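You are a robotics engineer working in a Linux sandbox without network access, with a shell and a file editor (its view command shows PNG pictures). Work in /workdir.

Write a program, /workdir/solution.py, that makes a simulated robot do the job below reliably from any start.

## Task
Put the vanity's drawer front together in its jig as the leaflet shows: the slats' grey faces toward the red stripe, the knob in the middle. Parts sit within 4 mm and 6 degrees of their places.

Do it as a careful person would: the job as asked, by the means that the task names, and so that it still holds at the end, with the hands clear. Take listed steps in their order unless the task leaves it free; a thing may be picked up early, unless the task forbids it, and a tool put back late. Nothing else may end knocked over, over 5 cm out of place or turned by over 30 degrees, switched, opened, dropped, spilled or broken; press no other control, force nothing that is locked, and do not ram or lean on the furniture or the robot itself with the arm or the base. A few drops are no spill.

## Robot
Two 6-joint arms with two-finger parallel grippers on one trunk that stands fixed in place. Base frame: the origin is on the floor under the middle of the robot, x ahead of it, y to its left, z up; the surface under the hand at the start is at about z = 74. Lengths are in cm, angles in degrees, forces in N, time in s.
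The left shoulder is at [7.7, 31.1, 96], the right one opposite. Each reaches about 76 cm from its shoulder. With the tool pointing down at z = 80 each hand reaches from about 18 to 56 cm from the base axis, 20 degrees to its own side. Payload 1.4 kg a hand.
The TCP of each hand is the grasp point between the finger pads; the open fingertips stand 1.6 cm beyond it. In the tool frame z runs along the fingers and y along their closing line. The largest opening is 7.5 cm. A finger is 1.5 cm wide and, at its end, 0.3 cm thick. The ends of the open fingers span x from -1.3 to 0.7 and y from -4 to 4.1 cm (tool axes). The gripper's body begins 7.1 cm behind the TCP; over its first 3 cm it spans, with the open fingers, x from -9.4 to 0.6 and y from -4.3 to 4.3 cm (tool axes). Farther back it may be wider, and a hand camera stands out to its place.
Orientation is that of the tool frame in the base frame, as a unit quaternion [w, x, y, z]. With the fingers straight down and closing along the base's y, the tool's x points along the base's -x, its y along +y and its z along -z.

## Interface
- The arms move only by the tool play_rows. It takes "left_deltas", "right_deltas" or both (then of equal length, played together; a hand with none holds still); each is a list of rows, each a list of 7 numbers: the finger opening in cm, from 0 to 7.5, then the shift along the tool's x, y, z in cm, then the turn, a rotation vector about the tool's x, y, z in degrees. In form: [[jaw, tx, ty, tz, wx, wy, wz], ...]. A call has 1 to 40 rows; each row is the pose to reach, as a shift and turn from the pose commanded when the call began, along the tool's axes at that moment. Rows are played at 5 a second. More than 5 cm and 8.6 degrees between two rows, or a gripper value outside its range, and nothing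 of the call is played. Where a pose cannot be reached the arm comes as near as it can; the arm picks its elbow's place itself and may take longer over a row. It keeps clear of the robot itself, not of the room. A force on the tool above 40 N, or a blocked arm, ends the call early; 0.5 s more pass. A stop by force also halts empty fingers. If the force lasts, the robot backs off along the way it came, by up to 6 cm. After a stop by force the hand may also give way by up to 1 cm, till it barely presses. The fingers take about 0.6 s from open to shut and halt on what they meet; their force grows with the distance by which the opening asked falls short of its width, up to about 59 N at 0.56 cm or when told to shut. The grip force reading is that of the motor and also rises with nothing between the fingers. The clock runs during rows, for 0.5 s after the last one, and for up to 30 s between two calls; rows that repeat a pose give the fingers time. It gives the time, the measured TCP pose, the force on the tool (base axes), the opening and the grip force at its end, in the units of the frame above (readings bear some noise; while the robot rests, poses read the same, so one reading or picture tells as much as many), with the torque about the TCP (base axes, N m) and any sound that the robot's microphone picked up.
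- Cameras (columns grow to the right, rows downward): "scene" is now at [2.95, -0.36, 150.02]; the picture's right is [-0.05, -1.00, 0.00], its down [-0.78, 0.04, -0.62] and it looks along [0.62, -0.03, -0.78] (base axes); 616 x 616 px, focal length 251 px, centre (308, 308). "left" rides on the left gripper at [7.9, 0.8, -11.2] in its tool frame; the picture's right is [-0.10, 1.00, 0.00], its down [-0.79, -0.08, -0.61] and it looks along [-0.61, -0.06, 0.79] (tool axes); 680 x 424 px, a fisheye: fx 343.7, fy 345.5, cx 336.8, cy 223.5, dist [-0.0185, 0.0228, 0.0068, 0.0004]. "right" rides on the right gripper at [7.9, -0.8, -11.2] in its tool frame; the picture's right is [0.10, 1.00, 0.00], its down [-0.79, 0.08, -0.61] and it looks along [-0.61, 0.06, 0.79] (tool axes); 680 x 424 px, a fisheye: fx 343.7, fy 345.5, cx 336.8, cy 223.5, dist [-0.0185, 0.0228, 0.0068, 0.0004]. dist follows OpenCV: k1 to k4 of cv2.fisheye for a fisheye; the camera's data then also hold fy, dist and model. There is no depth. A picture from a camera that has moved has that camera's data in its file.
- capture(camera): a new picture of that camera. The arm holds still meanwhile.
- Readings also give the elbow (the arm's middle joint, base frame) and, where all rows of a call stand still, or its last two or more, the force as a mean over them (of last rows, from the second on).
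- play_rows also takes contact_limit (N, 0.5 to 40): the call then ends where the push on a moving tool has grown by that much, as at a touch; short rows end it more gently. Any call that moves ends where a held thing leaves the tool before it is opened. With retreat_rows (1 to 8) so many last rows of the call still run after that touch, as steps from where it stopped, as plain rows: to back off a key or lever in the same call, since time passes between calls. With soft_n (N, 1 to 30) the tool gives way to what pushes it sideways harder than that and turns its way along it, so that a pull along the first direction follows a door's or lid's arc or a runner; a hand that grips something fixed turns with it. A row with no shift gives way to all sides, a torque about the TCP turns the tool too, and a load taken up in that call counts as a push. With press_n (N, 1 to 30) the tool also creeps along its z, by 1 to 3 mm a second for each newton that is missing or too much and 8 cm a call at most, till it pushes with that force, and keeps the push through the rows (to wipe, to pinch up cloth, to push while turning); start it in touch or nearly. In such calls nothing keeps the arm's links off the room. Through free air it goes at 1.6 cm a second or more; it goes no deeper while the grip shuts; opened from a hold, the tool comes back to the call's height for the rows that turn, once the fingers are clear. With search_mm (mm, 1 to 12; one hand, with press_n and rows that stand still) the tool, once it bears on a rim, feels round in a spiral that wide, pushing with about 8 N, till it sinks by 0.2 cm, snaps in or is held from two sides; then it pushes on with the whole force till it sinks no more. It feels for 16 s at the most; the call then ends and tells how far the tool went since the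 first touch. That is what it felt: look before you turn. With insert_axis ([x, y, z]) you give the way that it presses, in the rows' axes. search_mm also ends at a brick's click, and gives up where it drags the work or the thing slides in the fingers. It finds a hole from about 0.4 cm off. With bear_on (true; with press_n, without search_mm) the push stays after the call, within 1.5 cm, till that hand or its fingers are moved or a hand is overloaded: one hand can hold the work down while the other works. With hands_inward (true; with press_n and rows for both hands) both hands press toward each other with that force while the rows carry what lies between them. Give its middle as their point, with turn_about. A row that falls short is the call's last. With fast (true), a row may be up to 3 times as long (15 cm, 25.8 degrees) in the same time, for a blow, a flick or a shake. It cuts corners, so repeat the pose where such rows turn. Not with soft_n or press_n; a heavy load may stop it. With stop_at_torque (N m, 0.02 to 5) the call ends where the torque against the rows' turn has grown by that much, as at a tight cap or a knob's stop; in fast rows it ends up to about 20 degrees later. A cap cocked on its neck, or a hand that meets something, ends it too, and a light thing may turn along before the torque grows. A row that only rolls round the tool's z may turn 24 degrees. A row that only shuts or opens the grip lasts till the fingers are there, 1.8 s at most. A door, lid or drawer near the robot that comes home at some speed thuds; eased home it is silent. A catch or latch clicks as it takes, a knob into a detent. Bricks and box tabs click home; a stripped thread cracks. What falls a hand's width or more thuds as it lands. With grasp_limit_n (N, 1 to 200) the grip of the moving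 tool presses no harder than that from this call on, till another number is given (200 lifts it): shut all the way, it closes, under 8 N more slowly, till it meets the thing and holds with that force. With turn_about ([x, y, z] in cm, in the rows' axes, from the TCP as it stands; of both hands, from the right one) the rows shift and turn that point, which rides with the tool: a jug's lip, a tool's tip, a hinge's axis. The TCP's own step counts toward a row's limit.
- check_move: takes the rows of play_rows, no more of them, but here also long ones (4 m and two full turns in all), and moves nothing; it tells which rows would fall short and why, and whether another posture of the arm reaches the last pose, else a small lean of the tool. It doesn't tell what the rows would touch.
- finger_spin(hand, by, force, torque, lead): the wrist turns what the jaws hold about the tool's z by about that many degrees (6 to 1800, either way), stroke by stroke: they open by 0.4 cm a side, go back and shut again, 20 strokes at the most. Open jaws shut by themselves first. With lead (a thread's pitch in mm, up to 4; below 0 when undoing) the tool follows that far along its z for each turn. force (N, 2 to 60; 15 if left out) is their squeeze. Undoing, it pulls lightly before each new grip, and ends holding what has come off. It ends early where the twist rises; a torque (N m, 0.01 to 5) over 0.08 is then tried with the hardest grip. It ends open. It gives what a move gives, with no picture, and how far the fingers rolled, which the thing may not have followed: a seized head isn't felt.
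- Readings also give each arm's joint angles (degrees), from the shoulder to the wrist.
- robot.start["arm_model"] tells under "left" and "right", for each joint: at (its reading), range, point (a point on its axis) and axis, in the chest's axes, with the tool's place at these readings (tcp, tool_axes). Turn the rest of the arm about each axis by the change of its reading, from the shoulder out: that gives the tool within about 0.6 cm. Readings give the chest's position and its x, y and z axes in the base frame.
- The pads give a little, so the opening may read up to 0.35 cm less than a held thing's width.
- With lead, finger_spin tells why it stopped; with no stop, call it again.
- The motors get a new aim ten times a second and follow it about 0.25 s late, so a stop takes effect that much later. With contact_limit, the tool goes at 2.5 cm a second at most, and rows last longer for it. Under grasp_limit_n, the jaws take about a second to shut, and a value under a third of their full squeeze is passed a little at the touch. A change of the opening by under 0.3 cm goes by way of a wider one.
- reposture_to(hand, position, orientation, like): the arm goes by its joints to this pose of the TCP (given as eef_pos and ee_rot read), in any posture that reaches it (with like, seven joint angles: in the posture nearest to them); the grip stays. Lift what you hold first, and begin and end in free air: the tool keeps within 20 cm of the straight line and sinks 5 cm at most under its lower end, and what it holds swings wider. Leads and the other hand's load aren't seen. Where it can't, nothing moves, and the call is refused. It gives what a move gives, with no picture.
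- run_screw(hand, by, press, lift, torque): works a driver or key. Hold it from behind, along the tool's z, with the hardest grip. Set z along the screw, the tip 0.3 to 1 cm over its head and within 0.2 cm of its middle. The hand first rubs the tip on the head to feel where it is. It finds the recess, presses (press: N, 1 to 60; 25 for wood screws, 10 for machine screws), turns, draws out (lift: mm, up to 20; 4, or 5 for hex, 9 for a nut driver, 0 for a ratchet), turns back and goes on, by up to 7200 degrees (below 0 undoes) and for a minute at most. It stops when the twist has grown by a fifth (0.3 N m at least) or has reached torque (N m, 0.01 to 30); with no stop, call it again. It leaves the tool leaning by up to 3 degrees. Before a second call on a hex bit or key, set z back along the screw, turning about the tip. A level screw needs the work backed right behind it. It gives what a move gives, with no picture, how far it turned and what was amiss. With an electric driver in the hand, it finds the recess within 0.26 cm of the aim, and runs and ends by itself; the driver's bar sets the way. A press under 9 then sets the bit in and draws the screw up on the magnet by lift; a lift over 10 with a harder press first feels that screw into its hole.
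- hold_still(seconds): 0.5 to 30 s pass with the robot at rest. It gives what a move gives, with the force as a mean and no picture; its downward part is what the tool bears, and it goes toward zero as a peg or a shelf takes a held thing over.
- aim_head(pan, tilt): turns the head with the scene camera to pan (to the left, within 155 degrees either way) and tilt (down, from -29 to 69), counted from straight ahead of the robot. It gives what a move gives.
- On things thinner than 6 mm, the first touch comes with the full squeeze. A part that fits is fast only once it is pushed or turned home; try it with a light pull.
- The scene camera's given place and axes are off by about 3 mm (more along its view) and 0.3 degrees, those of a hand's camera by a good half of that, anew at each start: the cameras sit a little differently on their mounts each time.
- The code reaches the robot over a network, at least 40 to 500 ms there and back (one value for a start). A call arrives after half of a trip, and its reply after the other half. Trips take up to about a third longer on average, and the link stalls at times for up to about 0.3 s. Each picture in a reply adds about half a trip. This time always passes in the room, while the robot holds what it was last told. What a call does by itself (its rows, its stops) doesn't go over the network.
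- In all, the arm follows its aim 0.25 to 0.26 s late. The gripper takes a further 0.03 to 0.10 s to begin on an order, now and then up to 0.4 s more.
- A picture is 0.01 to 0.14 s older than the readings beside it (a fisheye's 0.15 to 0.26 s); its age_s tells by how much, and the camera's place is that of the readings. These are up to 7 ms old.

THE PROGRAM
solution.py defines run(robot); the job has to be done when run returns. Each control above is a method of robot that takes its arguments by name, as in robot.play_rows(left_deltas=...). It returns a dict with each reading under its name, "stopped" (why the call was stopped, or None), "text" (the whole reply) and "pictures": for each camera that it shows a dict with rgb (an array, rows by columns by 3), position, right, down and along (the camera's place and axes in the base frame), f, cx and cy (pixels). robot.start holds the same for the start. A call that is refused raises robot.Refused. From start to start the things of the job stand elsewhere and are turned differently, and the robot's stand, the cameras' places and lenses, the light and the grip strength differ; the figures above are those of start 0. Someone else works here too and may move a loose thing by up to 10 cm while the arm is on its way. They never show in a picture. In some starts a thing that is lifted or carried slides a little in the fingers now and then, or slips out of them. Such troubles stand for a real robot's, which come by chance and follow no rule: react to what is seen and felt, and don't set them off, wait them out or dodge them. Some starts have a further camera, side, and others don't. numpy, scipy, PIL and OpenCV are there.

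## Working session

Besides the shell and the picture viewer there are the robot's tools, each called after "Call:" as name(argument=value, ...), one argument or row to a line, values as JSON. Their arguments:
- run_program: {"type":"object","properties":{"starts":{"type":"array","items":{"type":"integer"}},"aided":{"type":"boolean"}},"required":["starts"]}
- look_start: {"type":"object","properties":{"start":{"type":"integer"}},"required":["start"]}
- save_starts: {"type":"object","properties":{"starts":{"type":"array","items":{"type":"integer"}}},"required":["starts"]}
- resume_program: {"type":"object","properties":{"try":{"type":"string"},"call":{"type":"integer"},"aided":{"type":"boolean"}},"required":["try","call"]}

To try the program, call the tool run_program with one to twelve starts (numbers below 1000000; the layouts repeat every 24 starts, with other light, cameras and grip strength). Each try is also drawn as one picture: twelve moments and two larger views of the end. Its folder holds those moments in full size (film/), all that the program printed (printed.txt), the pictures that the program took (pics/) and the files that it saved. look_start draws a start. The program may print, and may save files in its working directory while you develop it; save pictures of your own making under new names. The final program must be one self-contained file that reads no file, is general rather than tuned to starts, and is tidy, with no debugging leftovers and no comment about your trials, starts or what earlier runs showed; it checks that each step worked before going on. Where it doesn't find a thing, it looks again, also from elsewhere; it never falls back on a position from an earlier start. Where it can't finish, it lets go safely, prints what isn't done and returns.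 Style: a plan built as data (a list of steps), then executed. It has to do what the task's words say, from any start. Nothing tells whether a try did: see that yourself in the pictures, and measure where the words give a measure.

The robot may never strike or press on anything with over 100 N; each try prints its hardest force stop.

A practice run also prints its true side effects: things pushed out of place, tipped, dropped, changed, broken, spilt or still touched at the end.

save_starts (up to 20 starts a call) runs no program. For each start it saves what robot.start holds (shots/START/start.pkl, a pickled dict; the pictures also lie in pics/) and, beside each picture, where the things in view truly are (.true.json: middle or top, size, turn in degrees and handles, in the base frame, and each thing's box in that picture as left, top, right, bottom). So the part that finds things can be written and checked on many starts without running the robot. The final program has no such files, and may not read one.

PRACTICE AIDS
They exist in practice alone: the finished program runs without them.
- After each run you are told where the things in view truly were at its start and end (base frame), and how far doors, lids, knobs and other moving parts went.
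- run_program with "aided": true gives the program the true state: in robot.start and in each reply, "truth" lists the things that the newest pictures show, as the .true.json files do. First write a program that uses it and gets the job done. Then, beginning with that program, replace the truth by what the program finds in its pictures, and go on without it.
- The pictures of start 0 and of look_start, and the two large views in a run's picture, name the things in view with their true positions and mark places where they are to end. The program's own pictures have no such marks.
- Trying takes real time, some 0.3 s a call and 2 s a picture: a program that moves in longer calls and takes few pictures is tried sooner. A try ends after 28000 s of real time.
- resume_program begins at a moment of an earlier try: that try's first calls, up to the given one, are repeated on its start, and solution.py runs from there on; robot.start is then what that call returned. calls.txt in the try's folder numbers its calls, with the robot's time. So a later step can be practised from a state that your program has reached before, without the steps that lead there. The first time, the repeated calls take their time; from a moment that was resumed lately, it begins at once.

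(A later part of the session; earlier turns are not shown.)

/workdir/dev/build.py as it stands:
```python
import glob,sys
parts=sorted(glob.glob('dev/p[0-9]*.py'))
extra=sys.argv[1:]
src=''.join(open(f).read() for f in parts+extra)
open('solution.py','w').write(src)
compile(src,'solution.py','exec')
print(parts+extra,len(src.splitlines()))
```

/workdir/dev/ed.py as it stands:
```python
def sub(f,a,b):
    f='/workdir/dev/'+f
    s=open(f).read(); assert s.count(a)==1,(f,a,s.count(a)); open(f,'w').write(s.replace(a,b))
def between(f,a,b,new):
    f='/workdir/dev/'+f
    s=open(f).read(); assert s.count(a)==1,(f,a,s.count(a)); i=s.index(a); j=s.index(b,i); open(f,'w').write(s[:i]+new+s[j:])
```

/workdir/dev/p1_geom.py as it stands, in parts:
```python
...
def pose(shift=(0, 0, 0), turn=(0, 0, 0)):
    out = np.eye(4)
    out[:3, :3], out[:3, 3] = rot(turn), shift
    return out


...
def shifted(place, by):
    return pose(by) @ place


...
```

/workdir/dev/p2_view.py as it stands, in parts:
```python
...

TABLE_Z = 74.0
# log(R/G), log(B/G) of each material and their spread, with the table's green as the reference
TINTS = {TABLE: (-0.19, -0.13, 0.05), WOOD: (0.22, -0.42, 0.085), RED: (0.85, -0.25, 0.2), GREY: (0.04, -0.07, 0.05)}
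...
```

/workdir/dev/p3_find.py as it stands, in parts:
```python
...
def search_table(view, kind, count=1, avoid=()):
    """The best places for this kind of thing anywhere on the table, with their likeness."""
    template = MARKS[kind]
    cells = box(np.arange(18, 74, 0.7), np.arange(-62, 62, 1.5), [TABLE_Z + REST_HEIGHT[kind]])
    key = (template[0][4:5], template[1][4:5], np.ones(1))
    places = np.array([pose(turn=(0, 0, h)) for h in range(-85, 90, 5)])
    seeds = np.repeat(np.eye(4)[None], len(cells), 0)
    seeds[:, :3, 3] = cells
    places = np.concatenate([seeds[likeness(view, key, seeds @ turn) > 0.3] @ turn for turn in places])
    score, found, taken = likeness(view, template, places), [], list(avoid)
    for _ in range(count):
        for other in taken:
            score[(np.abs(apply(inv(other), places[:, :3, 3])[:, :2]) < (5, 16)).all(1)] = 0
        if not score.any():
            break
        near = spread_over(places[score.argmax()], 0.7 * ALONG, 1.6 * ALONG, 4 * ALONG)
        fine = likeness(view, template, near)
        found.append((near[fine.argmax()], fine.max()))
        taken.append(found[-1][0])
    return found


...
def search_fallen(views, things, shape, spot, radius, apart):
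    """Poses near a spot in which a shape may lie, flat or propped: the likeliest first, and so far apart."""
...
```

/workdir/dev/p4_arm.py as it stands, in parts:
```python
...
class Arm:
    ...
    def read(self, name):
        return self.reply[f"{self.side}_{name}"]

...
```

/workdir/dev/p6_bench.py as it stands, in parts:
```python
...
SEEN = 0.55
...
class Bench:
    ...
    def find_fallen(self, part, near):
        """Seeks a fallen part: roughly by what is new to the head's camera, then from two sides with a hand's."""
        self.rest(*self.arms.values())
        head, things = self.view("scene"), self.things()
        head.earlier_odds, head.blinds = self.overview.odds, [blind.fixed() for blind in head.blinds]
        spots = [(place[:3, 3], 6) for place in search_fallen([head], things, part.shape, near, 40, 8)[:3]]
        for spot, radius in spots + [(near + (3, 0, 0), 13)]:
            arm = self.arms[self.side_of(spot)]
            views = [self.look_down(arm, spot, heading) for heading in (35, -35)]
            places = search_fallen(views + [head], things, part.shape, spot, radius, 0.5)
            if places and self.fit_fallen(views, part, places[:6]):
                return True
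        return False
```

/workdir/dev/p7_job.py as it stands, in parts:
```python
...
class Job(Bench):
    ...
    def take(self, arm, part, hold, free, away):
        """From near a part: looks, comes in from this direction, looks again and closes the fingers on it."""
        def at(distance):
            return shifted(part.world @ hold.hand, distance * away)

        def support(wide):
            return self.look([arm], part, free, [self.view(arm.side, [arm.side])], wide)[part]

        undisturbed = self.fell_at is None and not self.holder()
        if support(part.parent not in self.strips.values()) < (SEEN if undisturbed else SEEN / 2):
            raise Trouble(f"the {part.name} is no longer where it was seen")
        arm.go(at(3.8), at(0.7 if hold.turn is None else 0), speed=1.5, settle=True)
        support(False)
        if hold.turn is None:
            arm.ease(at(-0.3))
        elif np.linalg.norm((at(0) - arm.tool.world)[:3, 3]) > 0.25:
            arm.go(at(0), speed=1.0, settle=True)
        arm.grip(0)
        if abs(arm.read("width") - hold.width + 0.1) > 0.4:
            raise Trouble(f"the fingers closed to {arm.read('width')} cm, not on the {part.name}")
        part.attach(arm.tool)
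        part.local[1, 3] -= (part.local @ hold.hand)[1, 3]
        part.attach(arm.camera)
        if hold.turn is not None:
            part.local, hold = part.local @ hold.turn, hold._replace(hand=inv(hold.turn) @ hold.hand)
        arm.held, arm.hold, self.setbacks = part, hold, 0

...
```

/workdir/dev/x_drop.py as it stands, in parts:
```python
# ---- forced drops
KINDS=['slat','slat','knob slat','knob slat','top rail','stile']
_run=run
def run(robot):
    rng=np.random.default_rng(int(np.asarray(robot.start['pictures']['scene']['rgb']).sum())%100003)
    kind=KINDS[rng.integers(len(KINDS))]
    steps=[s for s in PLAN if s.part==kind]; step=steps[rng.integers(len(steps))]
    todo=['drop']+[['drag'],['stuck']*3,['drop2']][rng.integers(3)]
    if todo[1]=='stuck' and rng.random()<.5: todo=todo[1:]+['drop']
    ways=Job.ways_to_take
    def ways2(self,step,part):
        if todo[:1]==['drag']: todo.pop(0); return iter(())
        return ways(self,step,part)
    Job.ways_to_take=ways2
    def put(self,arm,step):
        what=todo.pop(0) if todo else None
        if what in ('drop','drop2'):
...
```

Call:
run_program(
  starts=[100,101,103,104,105,107,109,111,113,117,118,119],
  aided=true,
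)

```text
start 100: the program ran to its end; ended at 357 s after 108 calls; force stops 0; side effects: none; picture: runs/021_start100/film.png
truly, at the start (base frame, cm): drawer stile middle [41.9, 18.9, 80.1], turned -102.0 degrees; plain slat middle [43.2, 25.3, 80.1], turned -102.0 degrees; plain slat middle [45.8, 37.7, 80.1], turned -102.0 degrees; knob slat middle [43.0, 32.0, 80.0], turned -102.0 degrees; plain slat middle [52.9, -31.5, 80.1], turned -62.0 degrees; plain slat middle [59.4, -44.0, 80.1], turned -62.0 degrees; drawer stile middle [56.1, -37.8, 80.1], turned -62.0 degrees; grooved rail middle [37.1, -31.0, 76.2], turned -66.0 degrees; slotted strip middle [43.8, 28.2, 75.3], turned -102.0 degrees; slotted strip middle [57.1, -39.5, 75.3], turned -62.0 degrees
truly, at the end (base frame, cm): drawer stile middle [41.9, 18.9, 80.1], turned -102.0 degrees; plain slat middle [43.2, 25.3, 80.1], turned -102.0 degrees; plain slat middle [45.8, 37.7, 80.1], turned -102.0 degrees; knob slat middle [43.0, 32.0, 80.0], turned -102.0 degrees; plain slat middle [52.9, -31.5, 80.1], turned -63.0 degrees; plain slat middle [59.4, -44.0, 80.1], turned -62.0 degrees; drawer stile middle [48.0, -15.0, 83.0], turned 90.0 degrees; grooved rail middle [37.1, -31.0, 76.2], turned -66.0 degrees; slotted strip middle [43.8, 28.2, 75.3], turned -102.0 degrees; slotted strip middle [57.0, -39.5, 75.3], turned -62.0 degrees
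('stile', 'right', -10.01) ['drop', 'stuck', 'stuck', 'stuck'] Try 1 with the stile: dropped
Try 2 with the stile: stuck
Try 3 with the stile: stuck
Try 4 with the stile: stuck
RECOVERED

start 101: the program ran to its end; ended at 290 s after 85 calls; force stops 0; side effects: df knob is still touched; picture: runs/021_start101/film.png
truly, at the start (base frame, cm): drawer stile middle [37.9, 11.4, 80.1], turned -114.0 degrees; plain slat middle [40.6, 17.3, 80.1], turned -114.0 degrees; plain slat middle [45.7, 28.9, 80.1], turned -114.0 degrees; knob slat middle [41.8, 23.9, 80.0], turned -114.0 degrees; plain slat middle [56.6, -25.6, 80.1], turned -71.0 degrees; plain slat middle [61.2, -38.8, 80.1], turned -71.0 degrees; drawer stile middle [58.9, -32.2, 80.1], turned -71.0 degrees; grooved rail middle [36.5, -35.0, 76.2], turned -122.0 degrees; slotted strip middle [41.8, 20.1, 75.3], turned -114.0 degrees
truly, at the end (base frame, cm): drawer stile middle [37.9, 11.4, 80.1], turned -114.0 degrees; plain slat middle [40.5, 17.3, 80.1], turned -114.0 degrees; plain slat middle [45.7, 28.9, 80.1], turned -114.0 degrees; knob slat middle [44.0, -4.9, 94.8], turned -91.0 degrees; plain slat middle [56.6, -25.6, 80.1], turned -71.0 degrees; plain slat middle [61.2, -38.8, 80.1], turned -71.0 degrees; drawer stile middle [58.9, -32.2, 80.1], turned -71.0 degrees; grooved rail middle [36.5, -35.0, 76.2], turned -122.0 degrees; slotted strip middle [41.8, 20.1, 75.3], turned -114.0 degrees; slotted strip middle [59.6, -34.1, 75.3], turned -71.0 degrees; leaflet middle [82.3, 0.0, 87.3], turned -83.0 degrees
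('knob slat', 'left', 0.0) ['drop', 'drag'] Try 1 with the knob slat: dropped
Try 2 with the knob slat: no hand could get at the knob slat
RECOVERED

start 103: the program ran to its end; ended at 353 s after 100 calls; force stops 0; side effects: df knob is still touched; picture: runs/021_start103/film.png
truly, at the start (base frame, cm): drawer stile middle [43.4, 16.0, 80.1], turned -95.0 degrees; plain slat middle [44.0, 22.5, 80.1], turned -95.0 degrees; plain slat middle [45.1, 35.1, 80.1], turned -95.0 degrees; knob slat middle [43.0, 29.1, 80.0], turned -95.0 degrees; plain slat middle [51.4, -27.0, 80.1], turned -83.0 degrees; plain slat middle [53.1, -40.9, 80.1], turned -83.0 degrees; drawer stile middle [52.2, -33.9, 80.1], turned -83.0 degrees; grooved rail middle [37.9, -26.0, 76.2], turned -90.0 degrees; slotted strip middle [44.2, 25.5, 75.3], turned -95.0 degrees; slotted strip middle [52.5, -35.9, 75.3], turned -83.0 degrees
truly, at the end (base frame, cm): drawer stile middle [43.4, 16.0, 80.1], turned -95.0 degrees; plain slat middle [44.0, 22.5, 80.1], turned -95.0 degrees; plain slat middle [45.1, 35.1, 80.1], turned -95.0 degrees; knob slat middle [43.8, -5.1, 94.9], turned -88.0 degrees; plain slat middle [51.4, -27.0, 80.1], turned -83.0 degrees; plain slat middle [53.1, -40.9, 80.1], turned -83.0 degrees; drawer stile middle [52.2, -33.9, 80.1], turned -83.0 degrees; grooved rail middle [37.9, -26.0, 76.2], turned -90.0 degrees; slotted strip middle [52.5, -35.9, 75.3], turned -83.0 degrees; slotted strip middle [44.2, 25.5, 75.3], turned -95.0 degrees; leaflet middle [80.7, -13.5, 87.3], turned -89.0 degrees
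('knob slat', 'left', 0.0) ['drop', 'drag'] Try 1 with the knob slat: dropped
Try 2 with the knob slat: no hand could get at the knob slat
Try 3 with the knob slat: the knob slat is no longer where it was seen
RECOVERED

start 104: the program ran to its end; ended at 313 s after 93 calls; force stops 0; side effects: df knob is still touched; picture: runs/021_start104/film.png
truly, at the start (base frame, cm): drawer stile middle [61.8, 7.2, 80.1], turned -79.0 degrees; plain slat middle [60.5, 13.6, 80.1], turned -79.0 degrees; plain slat middle [58.1, 26.0, 80.1], turned -79.0 degrees; knob slat middle [57.7, 19.6, 80.0], turned -79.0 degrees; plain slat middle [51.7, -29.7, 80.1], turned -87.0 degrees; plain slat middle [52.3, -43.7, 80.1], turned -87.0 degrees; drawer stile middle [52.0, -36.7, 80.1], turned -87.0 degrees; grooved rail middle [32.5, -34.6, 76.2], turned -89.0 degrees; slotted strip middle [52.1, -38.7, 75.3], turned -87.0 degrees
truly, at the end (base frame, cm): drawer stile middle [61.8, 7.2, 80.1], turned -79.0 degrees; plain slat middle [60.5, 13.6, 80.1], turned -79.0 degrees; plain slat middle [58.1, 26.0, 80.1], turned -79.0 degrees; knob slat middle [44.0, -4.8, 95.1], turned -88.0 degrees; plain slat middle [51.7, -29.7, 80.1], turned -87.0 degrees; plain slat middle [52.3, -43.7, 80.1], turned -87.0 degrees; drawer stile middle [52.0, -36.7, 80.1], turned -87.0 degrees; grooved rail middle [32.5, -34.6, 76.2], turned -89.0 degrees; slotted strip middle [52.1, -38.7, 75.3], turned -87.0 degrees; slotted strip middle [59.9, 16.5, 75.3], turned -79.0 degrees; leaflet middle [82.7, -7.7, 87.3], turned -85.0 degrees
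('knob slat', 'left', 0.0) ['drop', 'drop2'] Try 1 with the knob slat: dropped
recovered Try 2 with the knob slat: dropped
RECOVERED

start 105: the program ran to its end; ended at 579 s after 133 calls; force stops 0; side effects: none; picture: runs/021_start105/film.png
truly, at the start (base frame, cm): drawer stile middle [53.2, 12.5, 80.1], turned -66.0 degrees; plain slat middle [50.5, 18.4, 80.1], turned -66.0 degrees; plain slat middle [45.2, 30.0, 80.1], turned -66.0 degrees; knob slat middle [46.3, 23.7, 80.0], turned -66.0 degrees; plain slat middle [56.8, -20.7, 80.1], turned -94.0 degrees; plain slat middle [55.9, -34.7, 80.1], turned -94.0 degrees; drawer stile middle [56.4, -27.7, 80.1], turned -94.0 degrees; grooved rail middle [40.3, -30.3, 76.2], turned -76.0 degrees; slotted strip middle [49.2, 21.1, 75.3], turned -66.0 degrees; slotted strip middle [56.3, -29.7, 75.3], turned -94.0 degrees
truly, at the end (base frame, cm): drawer stile middle [53.2, 12.5, 80.1], turned -66.0 degrees; plain slat middle [50.5, 18.4, 80.1], turned -66.0 degrees; plain slat middle [45.2, 30.0, 80.1], turned -66.0 degrees; knob slat middle [35.8, -5.7, 75.5], turned -96.0 degrees; plain slat middle [56.8, -20.7, 80.1], turned -94.0 degrees; plain slat middle [55.9, -34.7, 80.1], turned -94.0 degrees; drawer stile middle [56.4, -27.7, 80.1], turned -94.0 degrees; grooved rail middle [40.3, -30.3, 76.2], turned -76.0 degrees; slotted strip middle [49.2, 21.1, 75.3], turned -66.0 degrees; slotted strip middle [56.3, -29.7, 75.3], turned -94.0 degrees
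('knob slat', 'left', 0.0) ['drop', 'drop2'] Try 1 with the knob slat: dropped
recovered Try 2 with the knob slat: dropped
Try 3 with the knob slat: the knob slat is no longer where it was seen
Try 4 with the knob slat: the knob slat is no longer where it was seen
Try 5 with the knob slat: the knob slat is no longer where it was seen
Try 6 with the knob slat: the knob slat is no longer where it was seen
Try 7 with the knob slat: the knob slat is no longer where it was seen
Try 8 with the knob slat: the knob slat is no longer where it was seen
Try 9 with the knob slat: the knob slat is no longer where it was seen
Try 10 with the knob slat: the knob slat is no longer where it was seen
Stopped: the knob slat is not in its place after 10 tries. Not done: knob slat

start 107: the program ran to its end; ended at 396 s after 116 calls; force stops 0; side effects: none; picture: runs/021_start107/film.png
truly, at the start (base frame, cm): drawer stile middle [58.4, 3.6, 80.1], turned -68.0 degrees; plain slat middle [56.0, 9.6, 80.1], turned -68.0 degrees; plain slat middle [51.3, 21.4, 80.1], turned -68.0 degrees; knob slat middle [52.1, 15.0, 80.0], turned -68.0 degrees; plain slat middle [54.5, -26.1, 80.1], turned -78.0 degrees; plain slat middle [57.5, -39.8, 80.1], turned -78.0 degrees; drawer stile middle [56.0, -33.0, 80.1], turned -78.0 degrees; grooved rail middle [35.9, -31.1, 76.2], turned -113.0 degrees; slotted strip middle [54.9, 12.4, 75.3], turned -68.0 degrees; slotted strip middle [56.4, -34.9, 75.3], turned -78.0 degrees
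truly, at the end (base frame, cm): drawer stile middle [58.4, 3.6, 80.1], turned -68.0 degrees; plain slat middle [56.0, 9.6, 80.1], turned -68.0 degrees; plain slat middle [51.3, 21.4, 80.1], turned -68.0 degrees; knob slat middle [52.1, 15.0, 80.0], turned -68.0 degrees; plain slat middle [48.0, -8.4, 82.9], turned -90.0 degrees; plain slat middle [57.5, -39.8, 80.1], turned -78.0 degrees; drawer stile middle [56.0, -33.0, 80.1], turned -78.0 degrees; grooved rail middle [35.9, -31.1, 76.2], turned -113.0 degrees; slotted strip middle [56.4, -34.9, 75.3], turned -78.0 degrees
('slat', 'right', -3.27) ['drop', 'stuck', 'stuck', 'stuck'] Try 1 with the slat: dropped
Try 2 with the slat: stuck
Try 3 with the slat: stuck
Try 4 with the slat: stuck
RECOVERED

start 109: the program ran to its end; ended at 164 s after 45 calls; force stops 0; side effects: none; picture: runs/021_start109/film.png
truly, at the start (base frame, cm): drawer stile middle [49.9, 21.0, 80.1], turned -109.0 degrees; plain slat middle [52.0, 27.1, 80.1], turned -109.0 degrees; plain slat middle [56.2, 39.1, 80.1], turned -109.0 degrees; knob slat middle [52.7, 33.8, 80.0], turned -109.0 degrees; plain slat middle [63.0, -21.2, 80.1], turned -109.0 degrees; plain slat middle [58.3, -34.4, 80.1], turned -109.0 degrees; drawer stile middle [60.6, -27.8, 80.1], turned -109.0 degrees; grooved rail middle [40.8, -39.3, 76.2], turned -123.0 degrees; slotted strip middle [53.0, 29.9, 75.3], turned -109.0 degrees; slotted strip middle [60.0, -29.7, 75.3], turned -109.0 degrees
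truly, at the end (base frame, cm): drawer stile middle [49.9, 21.0, 80.1], turned -109.0 degrees; plain slat middle [52.0, 27.1, 80.1], turned -109.0 degrees; plain slat middle [56.2, 39.1, 80.1], turned -109.0 degrees; knob slat middle [52.7, 33.8, 80.0], turned -109.0 degrees; plain slat middle [63.0, -21.2, 80.1], turned -109.0 degrees; plain slat middle [58.3, -34.4, 80.1], turned -109.0 degrees; drawer stile middle [60.6, -27.8, 80.1], turned -109.0 degrees; grooved rail middle [41.7, -40.2, 75.0], turned -124.0 degrees; slotted strip middle [53.0, 29.9, 75.3], turned -109.0 degrees; slotted strip middle [60.0, -29.7, 75.3], turned -109.0 degrees
('top rail', 'right', 0.0) ['drop', 'drop2'] Try 1 with the top rail: dropped
Try 2 with the top rail: the right arm does not reach [ 32. -83.  93.]
Try 3 with the top rail: the right arm does not reach [ 29. -83.  93.]
Try 4 with the top rail: the right arm does not reach [ 30. -81.  93.]
Try 5 with the top rail: the right arm does not reach [ 32. -83.  93.]
Try 6 with the top rail: the right arm does not reach [ 32. -83.  93.]
Try 7 with the top rail: the right arm does not reach [ 32. -83.  93.]
Try 8 with the top rail: the right arm does not reach [ 34. -81.  93.]
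Try 9 with the top rail: the right arm does not reach [ 29. -83.  93.]
Try 10 with the top rail: the right arm does not reach [ 31. -83.  93.]
Stopped: the top rail is not in its place after 10 tries. Not done: top rail

start 111: the program ran to its end; ended at 432 s after 125 calls; force stops 0; side effects: df knob is still touched; picture: runs/021_start111/film.png
truly, at the start (base frame, cm): drawer stile middle [40.6, 10.6, 80.1], turned -116.0 degrees; plain slat middle [43.5, 16.4, 80.1], turned -116.0 degrees; plain slat middle [49.1, 27.8, 80.1], turned -116.0 degrees; knob slat middle [44.9, 22.9, 80.0], turned -116.0 degrees; plain slat middle [60.2, -26.0, 80.1], turned -107.0 degrees; plain slat middle [56.1, -39.4, 80.1], turned -107.0 degrees; drawer stile middle [58.1, -32.7, 80.1], turned -107.0 degrees; grooved rail middle [41.5, -30.8, 76.2], turned -91.0 degrees; slotted strip middle [44.8, 19.1, 75.3], turned -116.0 degrees; slotted strip middle [57.5, -34.6, 75.3], turned -107.0 degrees
truly, at the end (base frame, cm): drawer stile middle [40.6, 10.6, 80.1], turned -116.0 degrees; plain slat middle [43.4, 16.4, 80.1], turned -116.0 degrees; plain slat middle [49.1, 27.8, 80.1], turned -116.0 degrees; knob slat middle [43.8, -5.0, 95.1], turned -88.0 degrees; plain slat middle [60.2, -26.0, 80.1], turned -107.0 degrees; plain slat middle [56.1, -39.4, 80.1], turned -107.0 degrees; drawer stile middle [58.1, -32.7, 80.1], turned -107.0 degrees; grooved rail middle [41.5, -30.8, 76.2], turned -91.0 degrees; slotted strip middle [44.8, 19.1, 75.3], turned -116.0 degrees; leaflet middle [72.7, 6.4, 87.3], turned -83.0 degrees; slotted strip middle [57.5, -34.6, 75.3], turned -107.0 degrees
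('knob slat', 'left', 0.0) ['drop', 'stuck', 'stuck', 'stuck'] Try 1 with the knob slat: dropped
Try 2 with the knob slat: stuck
Try 3 with the knob slat: stuck
Try 4 with the knob slat: stuck
RECOVERED

start 113: the program ran to its end; ended at 347 s after 110 calls; force stops 0; side effects: none; picture: runs/021_start113/film.png
truly, at the start (base frame, cm): drawer stile middle [40.4, 14.5, 80.1], turned -101.0 degrees; plain slat middle [41.7, 20.9, 80.1], turned -101.0 degrees; plain slat middle [44.2, 33.4, 80.1], turned -101.0 degrees; knob slat middle [41.4, 27.6, 80.0], turned -101.0 degrees; plain slat middle [56.8, -22.3, 80.1], turned -102.0 degrees; plain slat middle [53.8, -36.0, 80.1], turned -102.0 degrees; drawer stile middle [55.3, -29.2, 80.1], turned -102.0 degrees; grooved rail middle [34.3, -34.2, 76.2], turned -113.0 degrees; slotted strip middle [42.3, 23.9, 75.3], turned -101.0 degrees; slotted strip middle [54.9, -31.1, 75.3], turned -102.0 degrees
truly, at the end (base frame, cm): drawer stile middle [40.4, 14.5, 80.1], turned -101.0 degrees; plain slat middle [41.7, 20.9, 80.1], turned -101.0 degrees; plain slat middle [44.2, 33.4, 80.1], turned -101.0 degrees; knob slat middle [41.4, 27.6, 80.0], turned -101.0 degrees; plain slat middle [48.0, -8.5, 82.9], turned 90.0 degrees; plain slat middle [53.8, -36.0, 80.1], turned -102.0 degrees; drawer stile middle [55.3, -29.2, 80.1], turned -102.0 degrees; grooved rail middle [34.3, -34.2, 76.2], turned -113.0 degrees; slotted strip middle [42.3, 23.9, 75.3], turned -101.0 degrees; slotted strip middle [54.9, -31.1, 75.3], turned -102.0 degrees
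('slat', 'right', -3.27) ['drop', 'drop2'] Try 1 with the slat: dropped
recovered Try 2 with the slat: dropped
RECOVERED

start 117: the program ran to its end; ended at 320 s after 102 calls; force stops 0; side effects: none; picture: runs/021_start117/film.png
truly, at the start (base frame, cm): drawer stile middle [45.7, 19.4, 80.1], turned -68.0 degrees; plain slat middle [43.3, 25.4, 80.1], turned -68.0 degrees; plain slat middle [38.5, 37.2, 80.1], turned -68.0 degrees; knob slat middle [39.4, 30.8, 80.0], turned -68.0 degrees; plain slat middle [59.1, -23.1, 80.1], turned -95.0 degrees; plain slat middle [57.7, -37.0, 80.1], turned -95.0 degrees; drawer stile middle [58.4, -30.0, 80.1], turned -95.0 degrees; grooved rail middle [38.5, -28.5, 76.2], turned -82.0 degrees; slotted strip middle [42.2, 28.2, 75.3], turned -68.0 degrees; leaflet middle [70.2, 5.7, 87.3], turned -111.0 degrees; slotted strip middle [58.2, -32.0, 75.3], turned -95.0 degrees
truly, at the end (base frame, cm): drawer stile middle [45.7, 19.4, 80.1], turned -68.0 degrees; plain slat middle [43.3, 25.4, 80.1], turned -68.0 degrees; plain slat middle [38.5, 37.2, 80.1], turned -68.0 degrees; knob slat middle [39.4, 30.8, 80.0], turned -68.0 degrees; plain slat middle [48.0, -8.5, 82.9], turned -90.0 degrees; plain slat middle [57.7, -37.0, 80.1], turned -96.0 degrees; drawer stile middle [58.4, -30.0, 80.1], turned -96.0 degrees; grooved rail middle [38.5, -28.5, 76.2], turned -82.0 degrees; slotted strip middle [42.2, 28.2, 75.3], turned -68.0 degrees; slotted strip middle [58.2, -32.0, 75.3], turned -96.0 degrees
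('slat', 'right', -3.27) ['stuck', 'stuck', 'stuck', 'drop'] Try 1 with the slat: stuck
Try 2 with the slat: stuck
Try 3 with the slat: stuck
Try 4 with the slat: dropped
RECOVERED

start 118: the program ran to its end; ended at 336 s after 99 calls; force stops 0; side effects: df knob is still touched; picture: runs/021_start118/film.png
truly, at the start (base frame, cm): drawer stile middle [55.1, 14.1, 80.1], turned -82.0 degrees; plain slat middle [54.2, 20.5, 80.1], turned -82.0 degrees; plain slat middle [52.4, 33.1, 80.1], turned -82.0 degrees; knob slat middle [51.7, 26.7, 80.0], turned -82.0 degrees; plain slat middle [57.8, -23.9, 80.1], turned -102.0 degrees; plain slat middle [54.9, -37.6, 80.1], turned -102.0 degrees; drawer stile middle [56.3, -30.7, 80.1], turned -102.0 degrees; grooved rail middle [34.3, -27.4, 76.2], turned -94.0 degrees; slotted strip middle [55.9, -32.7, 75.3], turned -102.0 degrees; slotted strip middle [53.8, 23.5, 75.3], turned -82.0 degrees
truly, at the end (base frame, cm): drawer stile middle [55.1, 14.1, 80.1], turned -82.0 degrees; plain slat middle [54.2, 20.5, 80.1], turned -82.0 degrees; plain slat middle [52.4, 33.1, 80.1], turned -82.0 degrees; knob slat middle [44.2, -4.9, 95.1], turned -90.0 degrees; plain slat middle [57.8, -23.9, 80.1], turned -102.0 degrees; plain slat middle [54.9, -37.6, 80.1], turned -102.0 degrees; drawer stile middle [56.3, -30.7, 80.1], turned -102.0 degrees; grooved rail middle [34.3, -27.5, 76.2], turned -94.0 degrees; slotted strip middle [55.9, -32.7, 75.3], turned -102.0 degrees; slotted strip middle [53.7, 23.5, 75.3], turned -82.0 degrees; leaflet middle [82.4, 4.9, 87.3], turned -88.0 degrees
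('knob slat', 'left', 0.0) ['drop', 'drop2'] Try 1 with the knob slat: dropped
recovered Try 2 with the knob slat: dropped
RECOVERED

start 119: the program ran to its end; ended at 373 s after 109 calls; force stops 0; side effects: df knob is still touched; picture: runs/021_start119/film.png
truly, at the start (base frame, cm): drawer stile middle [53.0, 12.9, 80.1], turned -66.0 degrees; plain slat middle [50.3, 18.8, 80.1], turned -66.0 degrees; plain slat middle [45.0, 30.3, 80.1], turned -66.0 degrees; knob slat middle [46.2, 24.0, 80.0], turned -66.0 degrees; plain slat middle [59.9, -14.4, 80.1], turned -82.0 degrees; plain slat middle [61.9, -28.3, 80.1], turned -82.0 degrees; drawer stile middle [60.9, -21.4, 80.1], turned -82.0 degrees; grooved rail middle [44.7, -38.7, 76.2], turned -61.0 degrees; slotted strip middle [61.1, -23.3, 75.3], turned -82.0 degrees; slotted strip middle [49.1, 21.5, 75.3], turned -66.0 degrees
truly, at the end (base frame, cm): drawer stile middle [53.0, 12.9, 80.1], turned -65.0 degrees; plain slat middle [50.3, 18.8, 80.1], turned -65.0 degrees; plain slat middle [45.0, 30.3, 80.1], turned -66.0 degrees; knob slat middle [43.8, -5.0, 95.3], turned -90.0 degrees; plain slat middle [59.9, -14.4, 80.1], turned -82.0 degrees; plain slat middle [61.9, -28.3, 80.1], turned -82.0 degrees; drawer stile middle [60.9, -21.4, 80.1], turned -82.0 degrees; grooved rail middle [44.7, -38.7, 76.2], turned -61.0 degrees; slotted strip middle [49.0, 21.5, 75.3], turned -65.0 degrees; slotted strip middle [61.1, -23.3, 75.3], turned -82.0 degrees; leaflet middle [81.9, -10.4, 87.3], turned -79.0 degrees
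('knob slat', 'left', 0.0) ['drop', 'drop2'] Try 1 with the knob slat: dropped
recovered Try 2 with the knob slat: dropped
Try 3 with the knob slat: the left arm was stopped: stopped in row 13 (left hand): the held thing left the tool; the commanded pose is now the measured one
RECOVERED
```

```bash
cd /workdir; python3 dev/build.py >/dev/null; n=$(grep -n "TROUBLE in take" runs/021_start105/log.txt | head -1 | cut -d: -f1);  sed -n "$((n-14)),${n}p" runs/021_start105/log.txt | grep -v "^      tool\|go<rise\|likely" | cut -c1-170; echo; n=$(grep -n "TROUBLE in take" runs/021_start103/log.txt | head -1 | cut -d: -f1);  sed -n "$((n-12)),${n}p" runs/021_start103/log.txt | grep -v "^      tool\|go<rise\|likely" | cut -c1-170; grep -A6 -m1 "== find_fallen" runs/021_start109/log.txt | cut -c1-160; grep -A8 "== drag_clear" runs/021_start10[13]/log.txt | grep "ease\|truth" | cut -c1-170
```

```text
      knob slat [ 0.05 -0.11 -0.31  1.44 -0.27  1.66]  at [36.04 -4.43 75.57 74.06 63.75 65.92]
  fit#34 best [32 32 32 32 32  2  2 33] knob slat:0.77
      knob slat [ 0.   -0.02 -0.    0.09 -0.02  0.82]  at [36.04 -4.42 75.58 72.84 64.15 65.09]
  fit#35 best [32 32  3  3] knob slat:0.77
      knob slat [  -0.     -0.01   -0.   -179.92   -0.82    0.01]  at [ 36.03  -4.42  75.57 -71.15 -65.1   63.59]
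== pick_up [('knob slat', 'left', 0.0)] 342s
   hold right [  0.    -1.38  -4.08 -61.86 -61.86 -73.72] 0.8 2.2 rough tool z [-0.17  0.04 -0.98]
== take [] 392s
   truth knsla [35.8, -5.7, 75.5] y-6 t90
  fit#36 r24 jig:0.98 knob slat:0.18
      knob slat [-0.02 -0.01 -0.03 -0.02  0.1   0.  ]  at [ 36.06  -4.44  75.58 -71.21 -65.04  63.51]
!! TROUBLE in take the knob slat is no longer where it was seen

  fit#35 best [36 36 36 36 36 36 36 38] knob slat:0.93
      knob slat [-0.03 -0.06 -0.02  0.   -0.03  0.81]  at [ 33.65  37.39  75.54  51.29 -91.26 -90.52]
  fit#36 best [37 37 13 13] knob slat:0.93
      knob slat [ -0.    -0.01  -0.   179.99   0.94   0.02]  at [ 33.65  37.39  75.53 -53.35  90.78 -92.05]
== pick_up [('knob slat', 'left', 0.0)] 409s
   hold left [  0.    -1.4    3.8  -69.28  69.28  69.28] 0.8 2.2 rough tool z [-0.01 -0.02 -1.  ]
== take [] 454s
   truth knsla [34.7, 39.2, 75.5] y-30 t90
  fit#37 r24 jig:0.95 knob slat:0.21
      knob slat [-0.07  0.03 -0.08 -0.03 -0.29  0.09]  at [ 33.62  37.49  75.49 -53.48  90.63 -91.76]
!! TROUBLE in take the knob slat is no longer where it was seen
== find_fallen [] 85s
 right go<rise n13 t85.8 at [ 29.27 -41.93  99.  ] err [ 0.27  0.06 -0.  ] F[2.9, -0.6, 1.1] w0.0 
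   truth grrai [41.7, -40.2, 75.0] y-34 t90
      likely [ 36.5  -79.48  79.64  26.66  23.54 -41.3 ]
      likely [ 33.49 -73.97  85.74  76.34 -47.05 -93.42]
!! TROUBLE in find_fallen the right arm does not reach [ 32. -83.  93.]
== recover [('top rail', 'right', 0.0)] 107s
runs/021_start101/log.txt- right ease<drag_clear n33 t122.3 at [35.19 -1.36 81.72] err [-0.01 -0.06 -0.07] F[-0.4, 0.1, 0.5] w0.02 
runs/021_start103/log.txt- left ease<drag_clear n33 t121.3 at [32.75 38.06 81.73] err [-0.13 -0.02 -0.  ] F[-0.4, -0.4, 0.1] w0.01 
runs/021_start103/log.txt- left ease<back_off n18 t127.0 at [32.86 38.14 91.46] err [-0.02  0.05 -0.11] F[-0.5, -1.0, 0.2] w1.5 
```

```bash
cd /workdir; for s in 101 103; do grep "truth knsla\|== drag_clear\|ease<drag" runs/021_start$s/log.txt | uniq | cut -c1-120 | head -6; done
cat > /tmp/e8.py <<'EOF'
exec(open('dev/ed.py').read())
sub('p7_job.py','''        if support(part.parent not in self.strips.values()) < (SEEN if undisturbed else SEEN / 2):''','''        if support(part.parent not in self.strips.values()) < SEEN and undisturbed:''')
sub('p6_bench.py','''        spots = [(place[:3, 3], 6) for place in search_fallen([head], things, part.shape, near, 40, 8)[:3]]
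        for spot, radius in spots + [(near + (3, 0, 0), 13)]:
''','''        spots = [place[:3, 3] for place in search_fallen([head], things, part.shape, near, 40, 8) if abs(place[1, 3]) < TABLE_Y]
        for spot, radius in [(spot, 6) for spot in spots[:3]] + [(near + (3, 0, 0), 13)]:
''')
sub('p2_view.py','TABLE_Z = 74.0\n','TABLE_Y, TABLE_Z = 62.0, 74.0  # how far to either side things are sought, and the height of the table\n')
sub('p3_find.py','np.arange(-62, 62, 1.5)','np.arange(-TABLE_Y, TABLE_Y, 1.5)')
EOF
python3 /tmp/e8.py
```

```text
   truth knsla [39.0, 0.1, 75.5] y222 t90
== drag_clear [] 197s
 right ease<drag_clear n33 t122.3 at [35.19 -1.36 81.72] err [-0.01 -0.06 -0.07] F[-0.4, 0.1, 0.5] w0.02 
   truth knsla [39.0, 0.1, 75.5] y222 t90
   truth knsla [37.4, -1.0, 94.8] y250 t75
   truth knsla [49.0, 0.4, 101.8] y234 t85
   truth knsla [35.1, 35.0, 75.5] y-32 t90
== drag_clear [] 213s
 left ease<drag_clear n33 t121.3 at [32.75 38.06 81.73] err [-0.13 -0.02 -0.  ] F[-0.4, -0.4, 0.1] w0.01 
   truth knsla [34.7, 39.2, 75.5] y-30 t90
   truth knsla [38.6, 7.1, 98.0] y-22 t106
   truth knsla [38.6, 7.1, 98.0] y-23 t106
```

```bash
cd /workdir; cp dev/x_drop.py dev/x_mix.py; python3 - <<'EOF'
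f='/workdir/dev/x_mix.py'; s=open(f).read()
s=s.replace("KINDS=['slat','slat','knob slat','knob slat','top rail','stile']","KINDS=['slat','slat','top rail']")
s=s.replace("todo=['drop']+[['drag'],['stuck']*3,['drop2']][rng.integers(3)]\n    if todo[1]=='stuck' and rng.random()<.5: todo=todo[1:]+['drop']",
"""todo=['drop','drag']
    def jolt(t,r):
        a=rng.uniform(0,6.3); t.local=shifted(t.local@pose(turn=(0,0,rng.uniform(-12,12))),r*np.array([np.cos(a),np.sin(a),0])); print('jolt',t.name,round(r,1),end='; ')
    sv=Job.survey
    def survey(self):
        sv(self)
        for t in (*self.strips.values(),self.rail): jolt(t,rng.uniform(5,10))
    Job.survey=survey
    ins=Job.inspect_strip; once=[1]
    def inspect_strip(self,arm):
        r=ins(self,arm)
        if once and sys._getframe(1).f_code.co_name=='pick_from_strip': once.pop(); jolt(self.strips[arm.side],rng.uniform(2,8))
        return r
    Job.inspect_strip=inspect_strip
    pu=Job.pick_up
    def pick_up(self,step,part,spread):
        if once and part is self.rail: once.pop(); jolt(part,rng.uniform(2,8))
        return pu(self,step,part,spread)
    Job.pick_up=pick_up""")
open(f,'w').write(s)
EOF
python3 dev/build.py dev/x_log.py dev/x_mix.py
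```

```text
['dev/p1_geom.py', 'dev/p1b_shapes.py', 'dev/p2_view.py', 'dev/p3_find.py', 'dev/p4_arm.py', 'dev/p5_holds.py', 'dev/p6_bench.py', 'dev/p7_job.py', 'dev/x_log.py', 'dev/x_mix.py'] 1828
```

Call:
run_program(
  starts=[100,101,102,103,104,105,106,109],
  aided=true,
)

```text
start 100: the program ran to its end; ended at 235 s after 72 calls; force stops 0; side effects: df rail is still touched; picture: runs/022_start100/film.png
truly, at the start (base frame, cm): drawer stile middle [41.9, 18.9, 80.1], turned -102.0 degrees; plain slat middle [43.2, 25.3, 80.1], turned -102.0 degrees; plain slat middle [45.8, 37.7, 80.1], turned -102.0 degrees; knob slat middle [43.0, 32.0, 80.0], turned -102.0 degrees; plain slat middle [52.9, -31.5, 80.1], turned -62.0 degrees; plain slat middle [59.4, -44.0, 80.1], turned -62.0 degrees; drawer stile middle [56.1, -37.8, 80.1], turned -62.0 degrees; grooved rail middle [37.1, -31.0, 76.2], turned -66.0 degrees; slotted strip middle [43.8, 28.2, 75.3], turned -102.0 degrees; slotted strip middle [57.1, -39.5, 75.3], turned -62.0 degrees
truly, at the end (base frame, cm): drawer stile middle [41.9, 18.9, 80.1], turned -102.0 degrees; plain slat middle [43.2, 25.3, 80.1], turned -102.0 degrees; plain slat middle [45.8, 37.7, 80.1], turned -102.0 degrees; knob slat middle [43.0, 32.0, 80.0], turned -102.0 degrees; plain slat middle [52.9, -31.5, 80.1], turned -62.0 degrees; drawer stile middle [56.1, -37.8, 80.1], turned -62.0 degrees; grooved rail middle [45.2, -4.9, 92.1], turned 90.0 degrees; slotted strip middle [43.8, 28.2, 75.3], turned -102.0 degrees; leaflet middle [74.2, 0.6, 87.3], turned -74.0 degrees; slotted strip middle [57.1, -39.5, 75.3], turned -62.0 degrees
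('top rail', 'right', 0.0) ['drop', 'drag'] jolt strip 7.5; jolt strip 7.4; jolt top rail 5.3; jolt top rail 7.2; Try 1 with the top rail: the top rail is no longer where it was seen
Try 2 with the top rail: dropped
Try 3 with the top rail: no hand could get at the top rail
RECOVERED

start 101: the program ran to its end; ended at 1171 s after 319 calls; force stops 1, the hardest at 40 N; side effects: none; picture: runs/022_start101/film.png
truly, at the start (base frame, cm): drawer stile middle [37.9, 11.4, 80.1], turned -114.0 degrees; plain slat middle [40.6, 17.3, 80.1], turned -114.0 degrees; plain slat middle [45.7, 28.9, 80.1], turned -114.0 degrees; knob slat middle [41.8, 23.9, 80.0], turned -114.0 degrees; plain slat middle [56.6, -25.6, 80.1], turned -71.0 degrees; plain slat middle [61.2, -38.8, 80.1], turned -71.0 degrees; drawer stile middle [58.9, -32.2, 80.1], turned -71.0 degrees; grooved rail middle [36.5, -35.0, 76.2], turned -122.0 degrees; slotted strip middle [41.8, 20.1, 75.3], turned -114.0 degrees
truly, at the end (base frame, cm): drawer stile middle [37.9, 11.4, 80.1], turned -114.0 degrees; plain slat middle [40.6, 17.3, 80.1], turned -114.0 degrees; plain slat middle [45.7, 28.9, 80.1], turned -114.0 degrees; knob slat middle [41.8, 23.9, 80.0], turned -114.0 degrees; plain slat middle [56.6, -25.6, 80.1], turned -71.0 degrees; plain slat middle [61.2, -38.8, 80.1], turned -71.0 degrees; drawer stile middle [58.9, -32.2, 80.1], turned -71.0 degrees; grooved rail middle [34.7, -6.1, 76.2], turned 90.0 degrees; slotted strip middle [41.8, 20.1, 75.3], turned -114.0 degrees; slotted strip middle [59.6, -34.1, 75.3], turned -71.0 degrees
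('top rail', 'right', 0.0) ['drop', 'drag'] jolt strip 9.7; jolt strip 8.0; jolt top rail 8.7; jolt top rail 4.5; Try 1 with the top rail: the top rail is no longer where it was seen
Try 2 with the top rail: dropped
Try 3 with the top rail: no hand could get at the top rail
Try 4 with the top rail: the left arm was stopped: stopped in row 9 (left hand): the force on the tool passed its limit at 40 N (the readings are from after the stop); the commanded pose is now the measured one
Try 5 with the top rail: the held top rail could not be measured
Try 6 with the top rail: the held top rail could not be measured
Try 7 with the top rail: the held top rail could not be measured
Try 8 with the top rail: the held top rail could not be measured
Try 9 with the top rail: the held top rail could not be measured
Try 10 with the top rail: the held top rail could not be measured
Stopped: the top rail is not in its place after 10 tries. Not done: top rail

start 102: the program ran to its end; ended at 339 s after 100 calls; force stops 0; side effects: none; picture: runs/022_start102/film.png
truly, at the start (base frame, cm): drawer stile middle [48.7, 18.0, 80.1], turned -109.0 degrees; plain slat middle [50.7, 24.2, 80.1], turned -109.0 degrees; plain slat middle [54.8, 36.2, 80.1], turned -109.0 degrees; knob slat middle [51.3, 30.9, 80.0], turned -109.0 degrees; plain slat middle [58.2, -25.5, 80.1], turned -105.0 degrees; plain slat middle [54.5, -39.0, 80.1], turned -105.0 degrees; drawer stile middle [56.4, -32.2, 80.1], turned -105.0 degrees; grooved rail middle [32.0, -26.9, 76.2], turned -91.0 degrees; slotted strip middle [55.8, -34.1, 75.3], turned -105.0 degrees; slotted strip middle [51.7, 27.0, 75.3], turned -109.0 degrees
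truly, at the end (base frame, cm): drawer stile middle [48.7, 18.0, 80.1], turned -109.0 degrees; plain slat middle [50.7, 24.2, 80.1], turned -109.0 degrees; plain slat middle [54.8, 36.2, 80.1], turned -109.0 degrees; knob slat middle [51.3, 30.9, 80.0], turned -109.0 degrees; plain slat middle [48.0, -11.5, 82.9], turned 90.0 degrees; plain slat middle [54.5, -39.0, 80.1], turned -105.0 degrees; drawer stile middle [56.4, -32.2, 80.1], turned -105.0 degrees; grooved rail middle [32.0, -26.9, 76.2], turned -91.0 degrees; slotted strip middle [51.7, 27.0, 75.3], turned -109.0 degrees; slotted strip middle [55.8, -34.1, 75.3], turned -105.0 degrees
('slat', 'right', -6.5) ['drop', 'drag'] jolt strip 8.1; jolt strip 9.4; jolt top rail 5.3; Try 1 with the slat: the left strip was not found where it had been
jolt strip 6.3; Try 2 with the slat: the slat is no longer where it was seen
Try 3 with the slat: dropped
Try 4 with the slat: no hand could get at the slat
RECOVERED

start 103: the program ran to its end; ended at 491 s after 135 calls; force stops 0; side effects: none; picture: runs/022_start103/film.png
truly, at the start (base frame, cm): drawer stile middle [43.4, 16.0, 80.1], turned -95.0 degrees; plain slat middle [44.0, 22.5, 80.1], turned -95.0 degrees; plain slat middle [45.1, 35.1, 80.1], turned -95.0 degrees; knob slat middle [43.0, 29.1, 80.0], turned -95.0 degrees; plain slat middle [51.4, -27.0, 80.1], turned -83.0 degrees; plain slat middle [53.1, -40.9, 80.1], turned -83.0 degrees; drawer stile middle [52.2, -33.9, 80.1], turned -83.0 degrees; grooved rail middle [37.9, -26.0, 76.2], turned -90.0 degrees; slotted strip middle [44.2, 25.5, 75.3], turned -95.0 degrees; slotted strip middle [52.5, -35.9, 75.3], turned -83.0 degrees
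truly, at the end (base frame, cm): drawer stile middle [43.4, 16.0, 80.1], turned -95.0 degrees; plain slat middle [44.0, 22.5, 80.1], turned -95.0 degrees; plain slat middle [45.1, 35.1, 80.1], turned -95.0 degrees; knob slat middle [43.0, 29.1, 80.0], turned -95.0 degrees; plain slat middle [48.0, -11.5, 82.9], turned 90.0 degrees; plain slat middle [53.1, -40.9, 80.1], turned -83.0 degrees; drawer stile middle [52.2, -33.9, 80.1], turned -83.0 degrees; grooved rail middle [37.8, -26.0, 76.2], turned -90.0 degrees; slotted strip middle [44.2, 25.5, 75.3], turned -95.0 degrees; slotted strip middle [52.5, -35.9, 75.3], turned -83.0 degrees
('slat', 'right', -6.5) ['drop', 'drag'] jolt strip 8.2; jolt strip 5.5; jolt top rail 6.8; jolt strip 3.1; Try 1 with the slat: the slat is no longer where it was seen
Try 2 with the slat: dropped
Try 3 with the slat: no hand could get at the slat
Try 4 with the slat: no hand could get at the slat
Try 5 with the slat: no hand could get at the slat
Try 6 with the slat: the right arm was stopped: stopped in row 11 (right hand): the held thing left the tool; the commanded pose is now the measured one
RECOVERED

start 104: the program ran to its end; ended at 348 s after 91 calls; force stops 0; side effects: df rail is still touched; picture: runs/022_start104/film.png
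truly, at the start (base frame, cm): drawer stile middle [61.8, 7.2, 80.1], turned -79.0 degrees; plain slat middle [60.5, 13.6, 80.1], turned -79.0 degrees; plain slat middle [58.1, 26.0, 80.1], turned -79.0 degrees; knob slat middle [57.7, 19.6, 80.0], turned -79.0 degrees; plain slat middle [51.7, -29.7, 80.1], turned -87.0 degrees; plain slat middle [52.3, -43.7, 80.1], turned -87.0 degrees; drawer stile middle [52.0, -36.7, 80.1], turned -87.0 degrees; grooved rail middle [32.5, -34.6, 76.2], turned -89.0 degrees; slotted strip middle [52.1, -38.7, 75.3], turned -87.0 degrees
truly, at the end (base frame, cm): drawer stile middle [61.8, 7.2, 80.1], turned -79.0 degrees; plain slat middle [60.5, 13.6, 80.1], turned -79.0 degrees; plain slat middle [58.1, 26.0, 80.1], turned -79.0 degrees; knob slat middle [57.7, 19.6, 80.0], turned -79.0 degrees; plain slat middle [51.7, -29.7, 80.1], turned -87.0 degrees; plain slat middle [52.3, -43.7, 80.1], turned -87.0 degrees; drawer stile middle [52.0, -36.7, 80.1], turned -87.0 degrees; grooved rail middle [45.1, -5.1, 92.1], turned -90.0 degrees; slotted strip middle [59.9, 16.5, 75.3], turned -79.0 degrees; leaflet middle [82.7, -7.7, 87.3], turned -85.0 degrees; slotted strip middle [52.1, -38.7, 75.3], turned -87.0 degrees
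('top rail', 'right', 0.0) ['drop', 'drag'] jolt strip 8.6; jolt strip 5.9; jolt top rail 6.6; jolt top rail 5.3; Try 1 with the top rail: the top rail is no longer where it was seen
Try 2 with the top rail: dropped
Try 3 with the top rail: no hand could get at the top rail
RECOVERED

start 105: the program ran to its end; ended at 310 s after 100 calls; force stops 0; side effects: none; picture: runs/022_start105/film.png
truly, at the start (base frame, cm): drawer stile middle [53.2, 12.5, 80.1], turned -66.0 degrees; plain slat middle [50.5, 18.4, 80.1], turned -66.0 degrees; plain slat middle [45.2, 30.0, 80.1], turned -66.0 degrees; knob slat middle [46.3, 23.7, 80.0], turned -66.0 degrees; plain slat middle [56.8, -20.7, 80.1], turned -94.0 degrees; plain slat middle [55.9, -34.7, 80.1], turned -94.0 degrees; drawer stile middle [56.4, -27.7, 80.1], turned -94.0 degrees; grooved rail middle [40.3, -30.3, 76.2], turned -76.0 degrees; slotted strip middle [49.2, 21.1, 75.3], turned -66.0 degrees; slotted strip middle [56.3, -29.7, 75.3], turned -94.0 degrees
truly, at the end (base frame, cm): drawer stile middle [53.2, 12.5, 80.1], turned -66.0 degrees; plain slat middle [48.0, 1.5, 82.9], turned -90.0 degrees; plain slat middle [45.2, 30.0, 80.1], turned -66.0 degrees; knob slat middle [45.8, 24.5, 80.2], turned -66.0 degrees; plain slat middle [56.8, -20.7, 80.1], turned -94.0 degrees; plain slat middle [55.9, -34.7, 80.1], turned -94.0 degrees; drawer stile middle [56.4, -27.7, 80.1], turned -94.0 degrees; grooved rail middle [40.3, -30.3, 76.2], turned -76.0 degrees; slotted strip middle [49.2, 21.1, 75.3], turned -66.0 degrees; slotted strip middle [56.3, -29.7, 75.3], turned -94.0 degrees
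('slat', 'left', 6.5) ['drop', 'drag'] jolt strip 6.1; jolt strip 6.0; jolt top rail 5.8; jolt strip 5.8; Try 1 with the slat: the slat is no longer where it was seen
Try 2 with the slat: dropped
Try 3 with the slat: no hand could get at the slat
RECOVERED

start 106: the program ran to its end; ended at 347 s after 101 calls; force stops 0; side effects: none; picture: runs/022_start106/film.png
truly, at the start (base frame, cm): drawer stile middle [51.6, 14.9, 80.1], turned -97.0 degrees; plain slat middle [52.4, 21.4, 80.1], turned -97.0 degrees; plain slat middle [54.0, 34.0, 80.1], turned -97.0 degrees; knob slat middle [51.6, 28.0, 80.0], turned -97.0 degrees; plain slat middle [62.2, -15.8, 80.1], turned -114.0 degrees; plain slat middle [56.5, -28.6, 80.1], turned -114.0 degrees; drawer stile middle [59.4, -22.2, 80.1], turned -114.0 degrees; grooved rail middle [44.1, -28.4, 76.2], turned -79.0 degrees; slotted strip middle [52.8, 24.3, 75.3], turned -97.0 degrees
truly, at the end (base frame, cm): drawer stile middle [51.6, 14.9, 80.1], turned -97.0 degrees; plain slat middle [52.4, 21.4, 80.1], turned -97.0 degrees; plain slat middle [54.0, 34.0, 80.1], turned -97.0 degrees; knob slat middle [51.6, 28.0, 80.0], turned -97.0 degrees; plain slat middle [48.0, -8.5, 82.9], turned 90.0 degrees; plain slat middle [56.5, -28.6, 80.1], turned -114.0 degrees; drawer stile middle [59.4, -22.2, 80.1], turned -114.0 degrees; grooved rail middle [44.1, -28.4, 76.2], turned -79.0 degrees; slotted strip middle [52.8, 24.3, 75.3], turned -97.0 degrees; slotted strip middle [58.5, -24.1, 75.3], turned -114.0 degrees
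('slat', 'right', -3.27) ['drop', 'drag'] jolt strip 8.0; jolt strip 7.0; jolt top rail 9.2; jolt strip 5.5; Try 1 with the slat: the slat is no longer where it was seen
Try 2 with the slat: dropped
Try 3 with the slat: no hand could get at the slat
RECOVERED

start 109: the program ran to its end; ended at 286 s after 85 calls; force stops 0; side effects: none; picture: runs/022_start109/film.png
truly, at the start (base frame, cm): drawer stile middle [49.9, 21.0, 80.1], turned -109.0 degrees; plain slat middle [52.0, 27.1, 80.1], turned -109.0 degrees; plain slat middle [56.2, 39.1, 80.1], turned -109.0 degrees; knob slat middle [52.7, 33.8, 80.0], turned -109.0 degrees; plain slat middle [63.0, -21.2, 80.1], turned -109.0 degrees; plain slat middle [58.3, -34.4, 80.1], turned -109.0 degrees; drawer stile middle [60.6, -27.8, 80.1], turned -109.0 degrees; grooved rail middle [40.8, -39.3, 76.2], turned -123.0 degrees; slotted strip middle [53.0, 29.9, 75.3], turned -109.0 degrees; slotted strip middle [60.0, -29.7, 75.3], turned -109.0 degrees
truly, at the end (base frame, cm): drawer stile middle [49.9, 21.0, 80.1], turned -109.0 degrees; plain slat middle [48.0, 1.5, 82.9], turned -90.0 degrees; plain slat middle [56.2, 39.1, 80.1], turned -109.0 degrees; knob slat middle [52.6, 33.8, 80.0], turned -109.0 degrees; plain slat middle [63.0, -21.2, 80.1], turned -109.0 degrees; plain slat middle [58.3, -34.4, 80.1], turned -109.0 degrees; drawer stile middle [60.6, -27.8, 80.1], turned -109.0 degrees; grooved rail middle [40.8, -39.3, 76.2], turned -123.0 degrees; slotted strip middle [53.0, 29.9, 75.3], turned -109.0 degrees; slotted strip middle [60.0, -29.7, 75.3], turned -109.0 degrees
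('slat', 'left', 6.5) ['drop', 'drag'] jolt strip 7.2; jolt strip 6.0; jolt top rail 6.1; jolt strip 6.8; Try 1 with the slat: the slat is no longer where it was seen
Try 2 with the slat: dropped
Try 3 with the slat: no hand could get at the slat
RECOVERED
```

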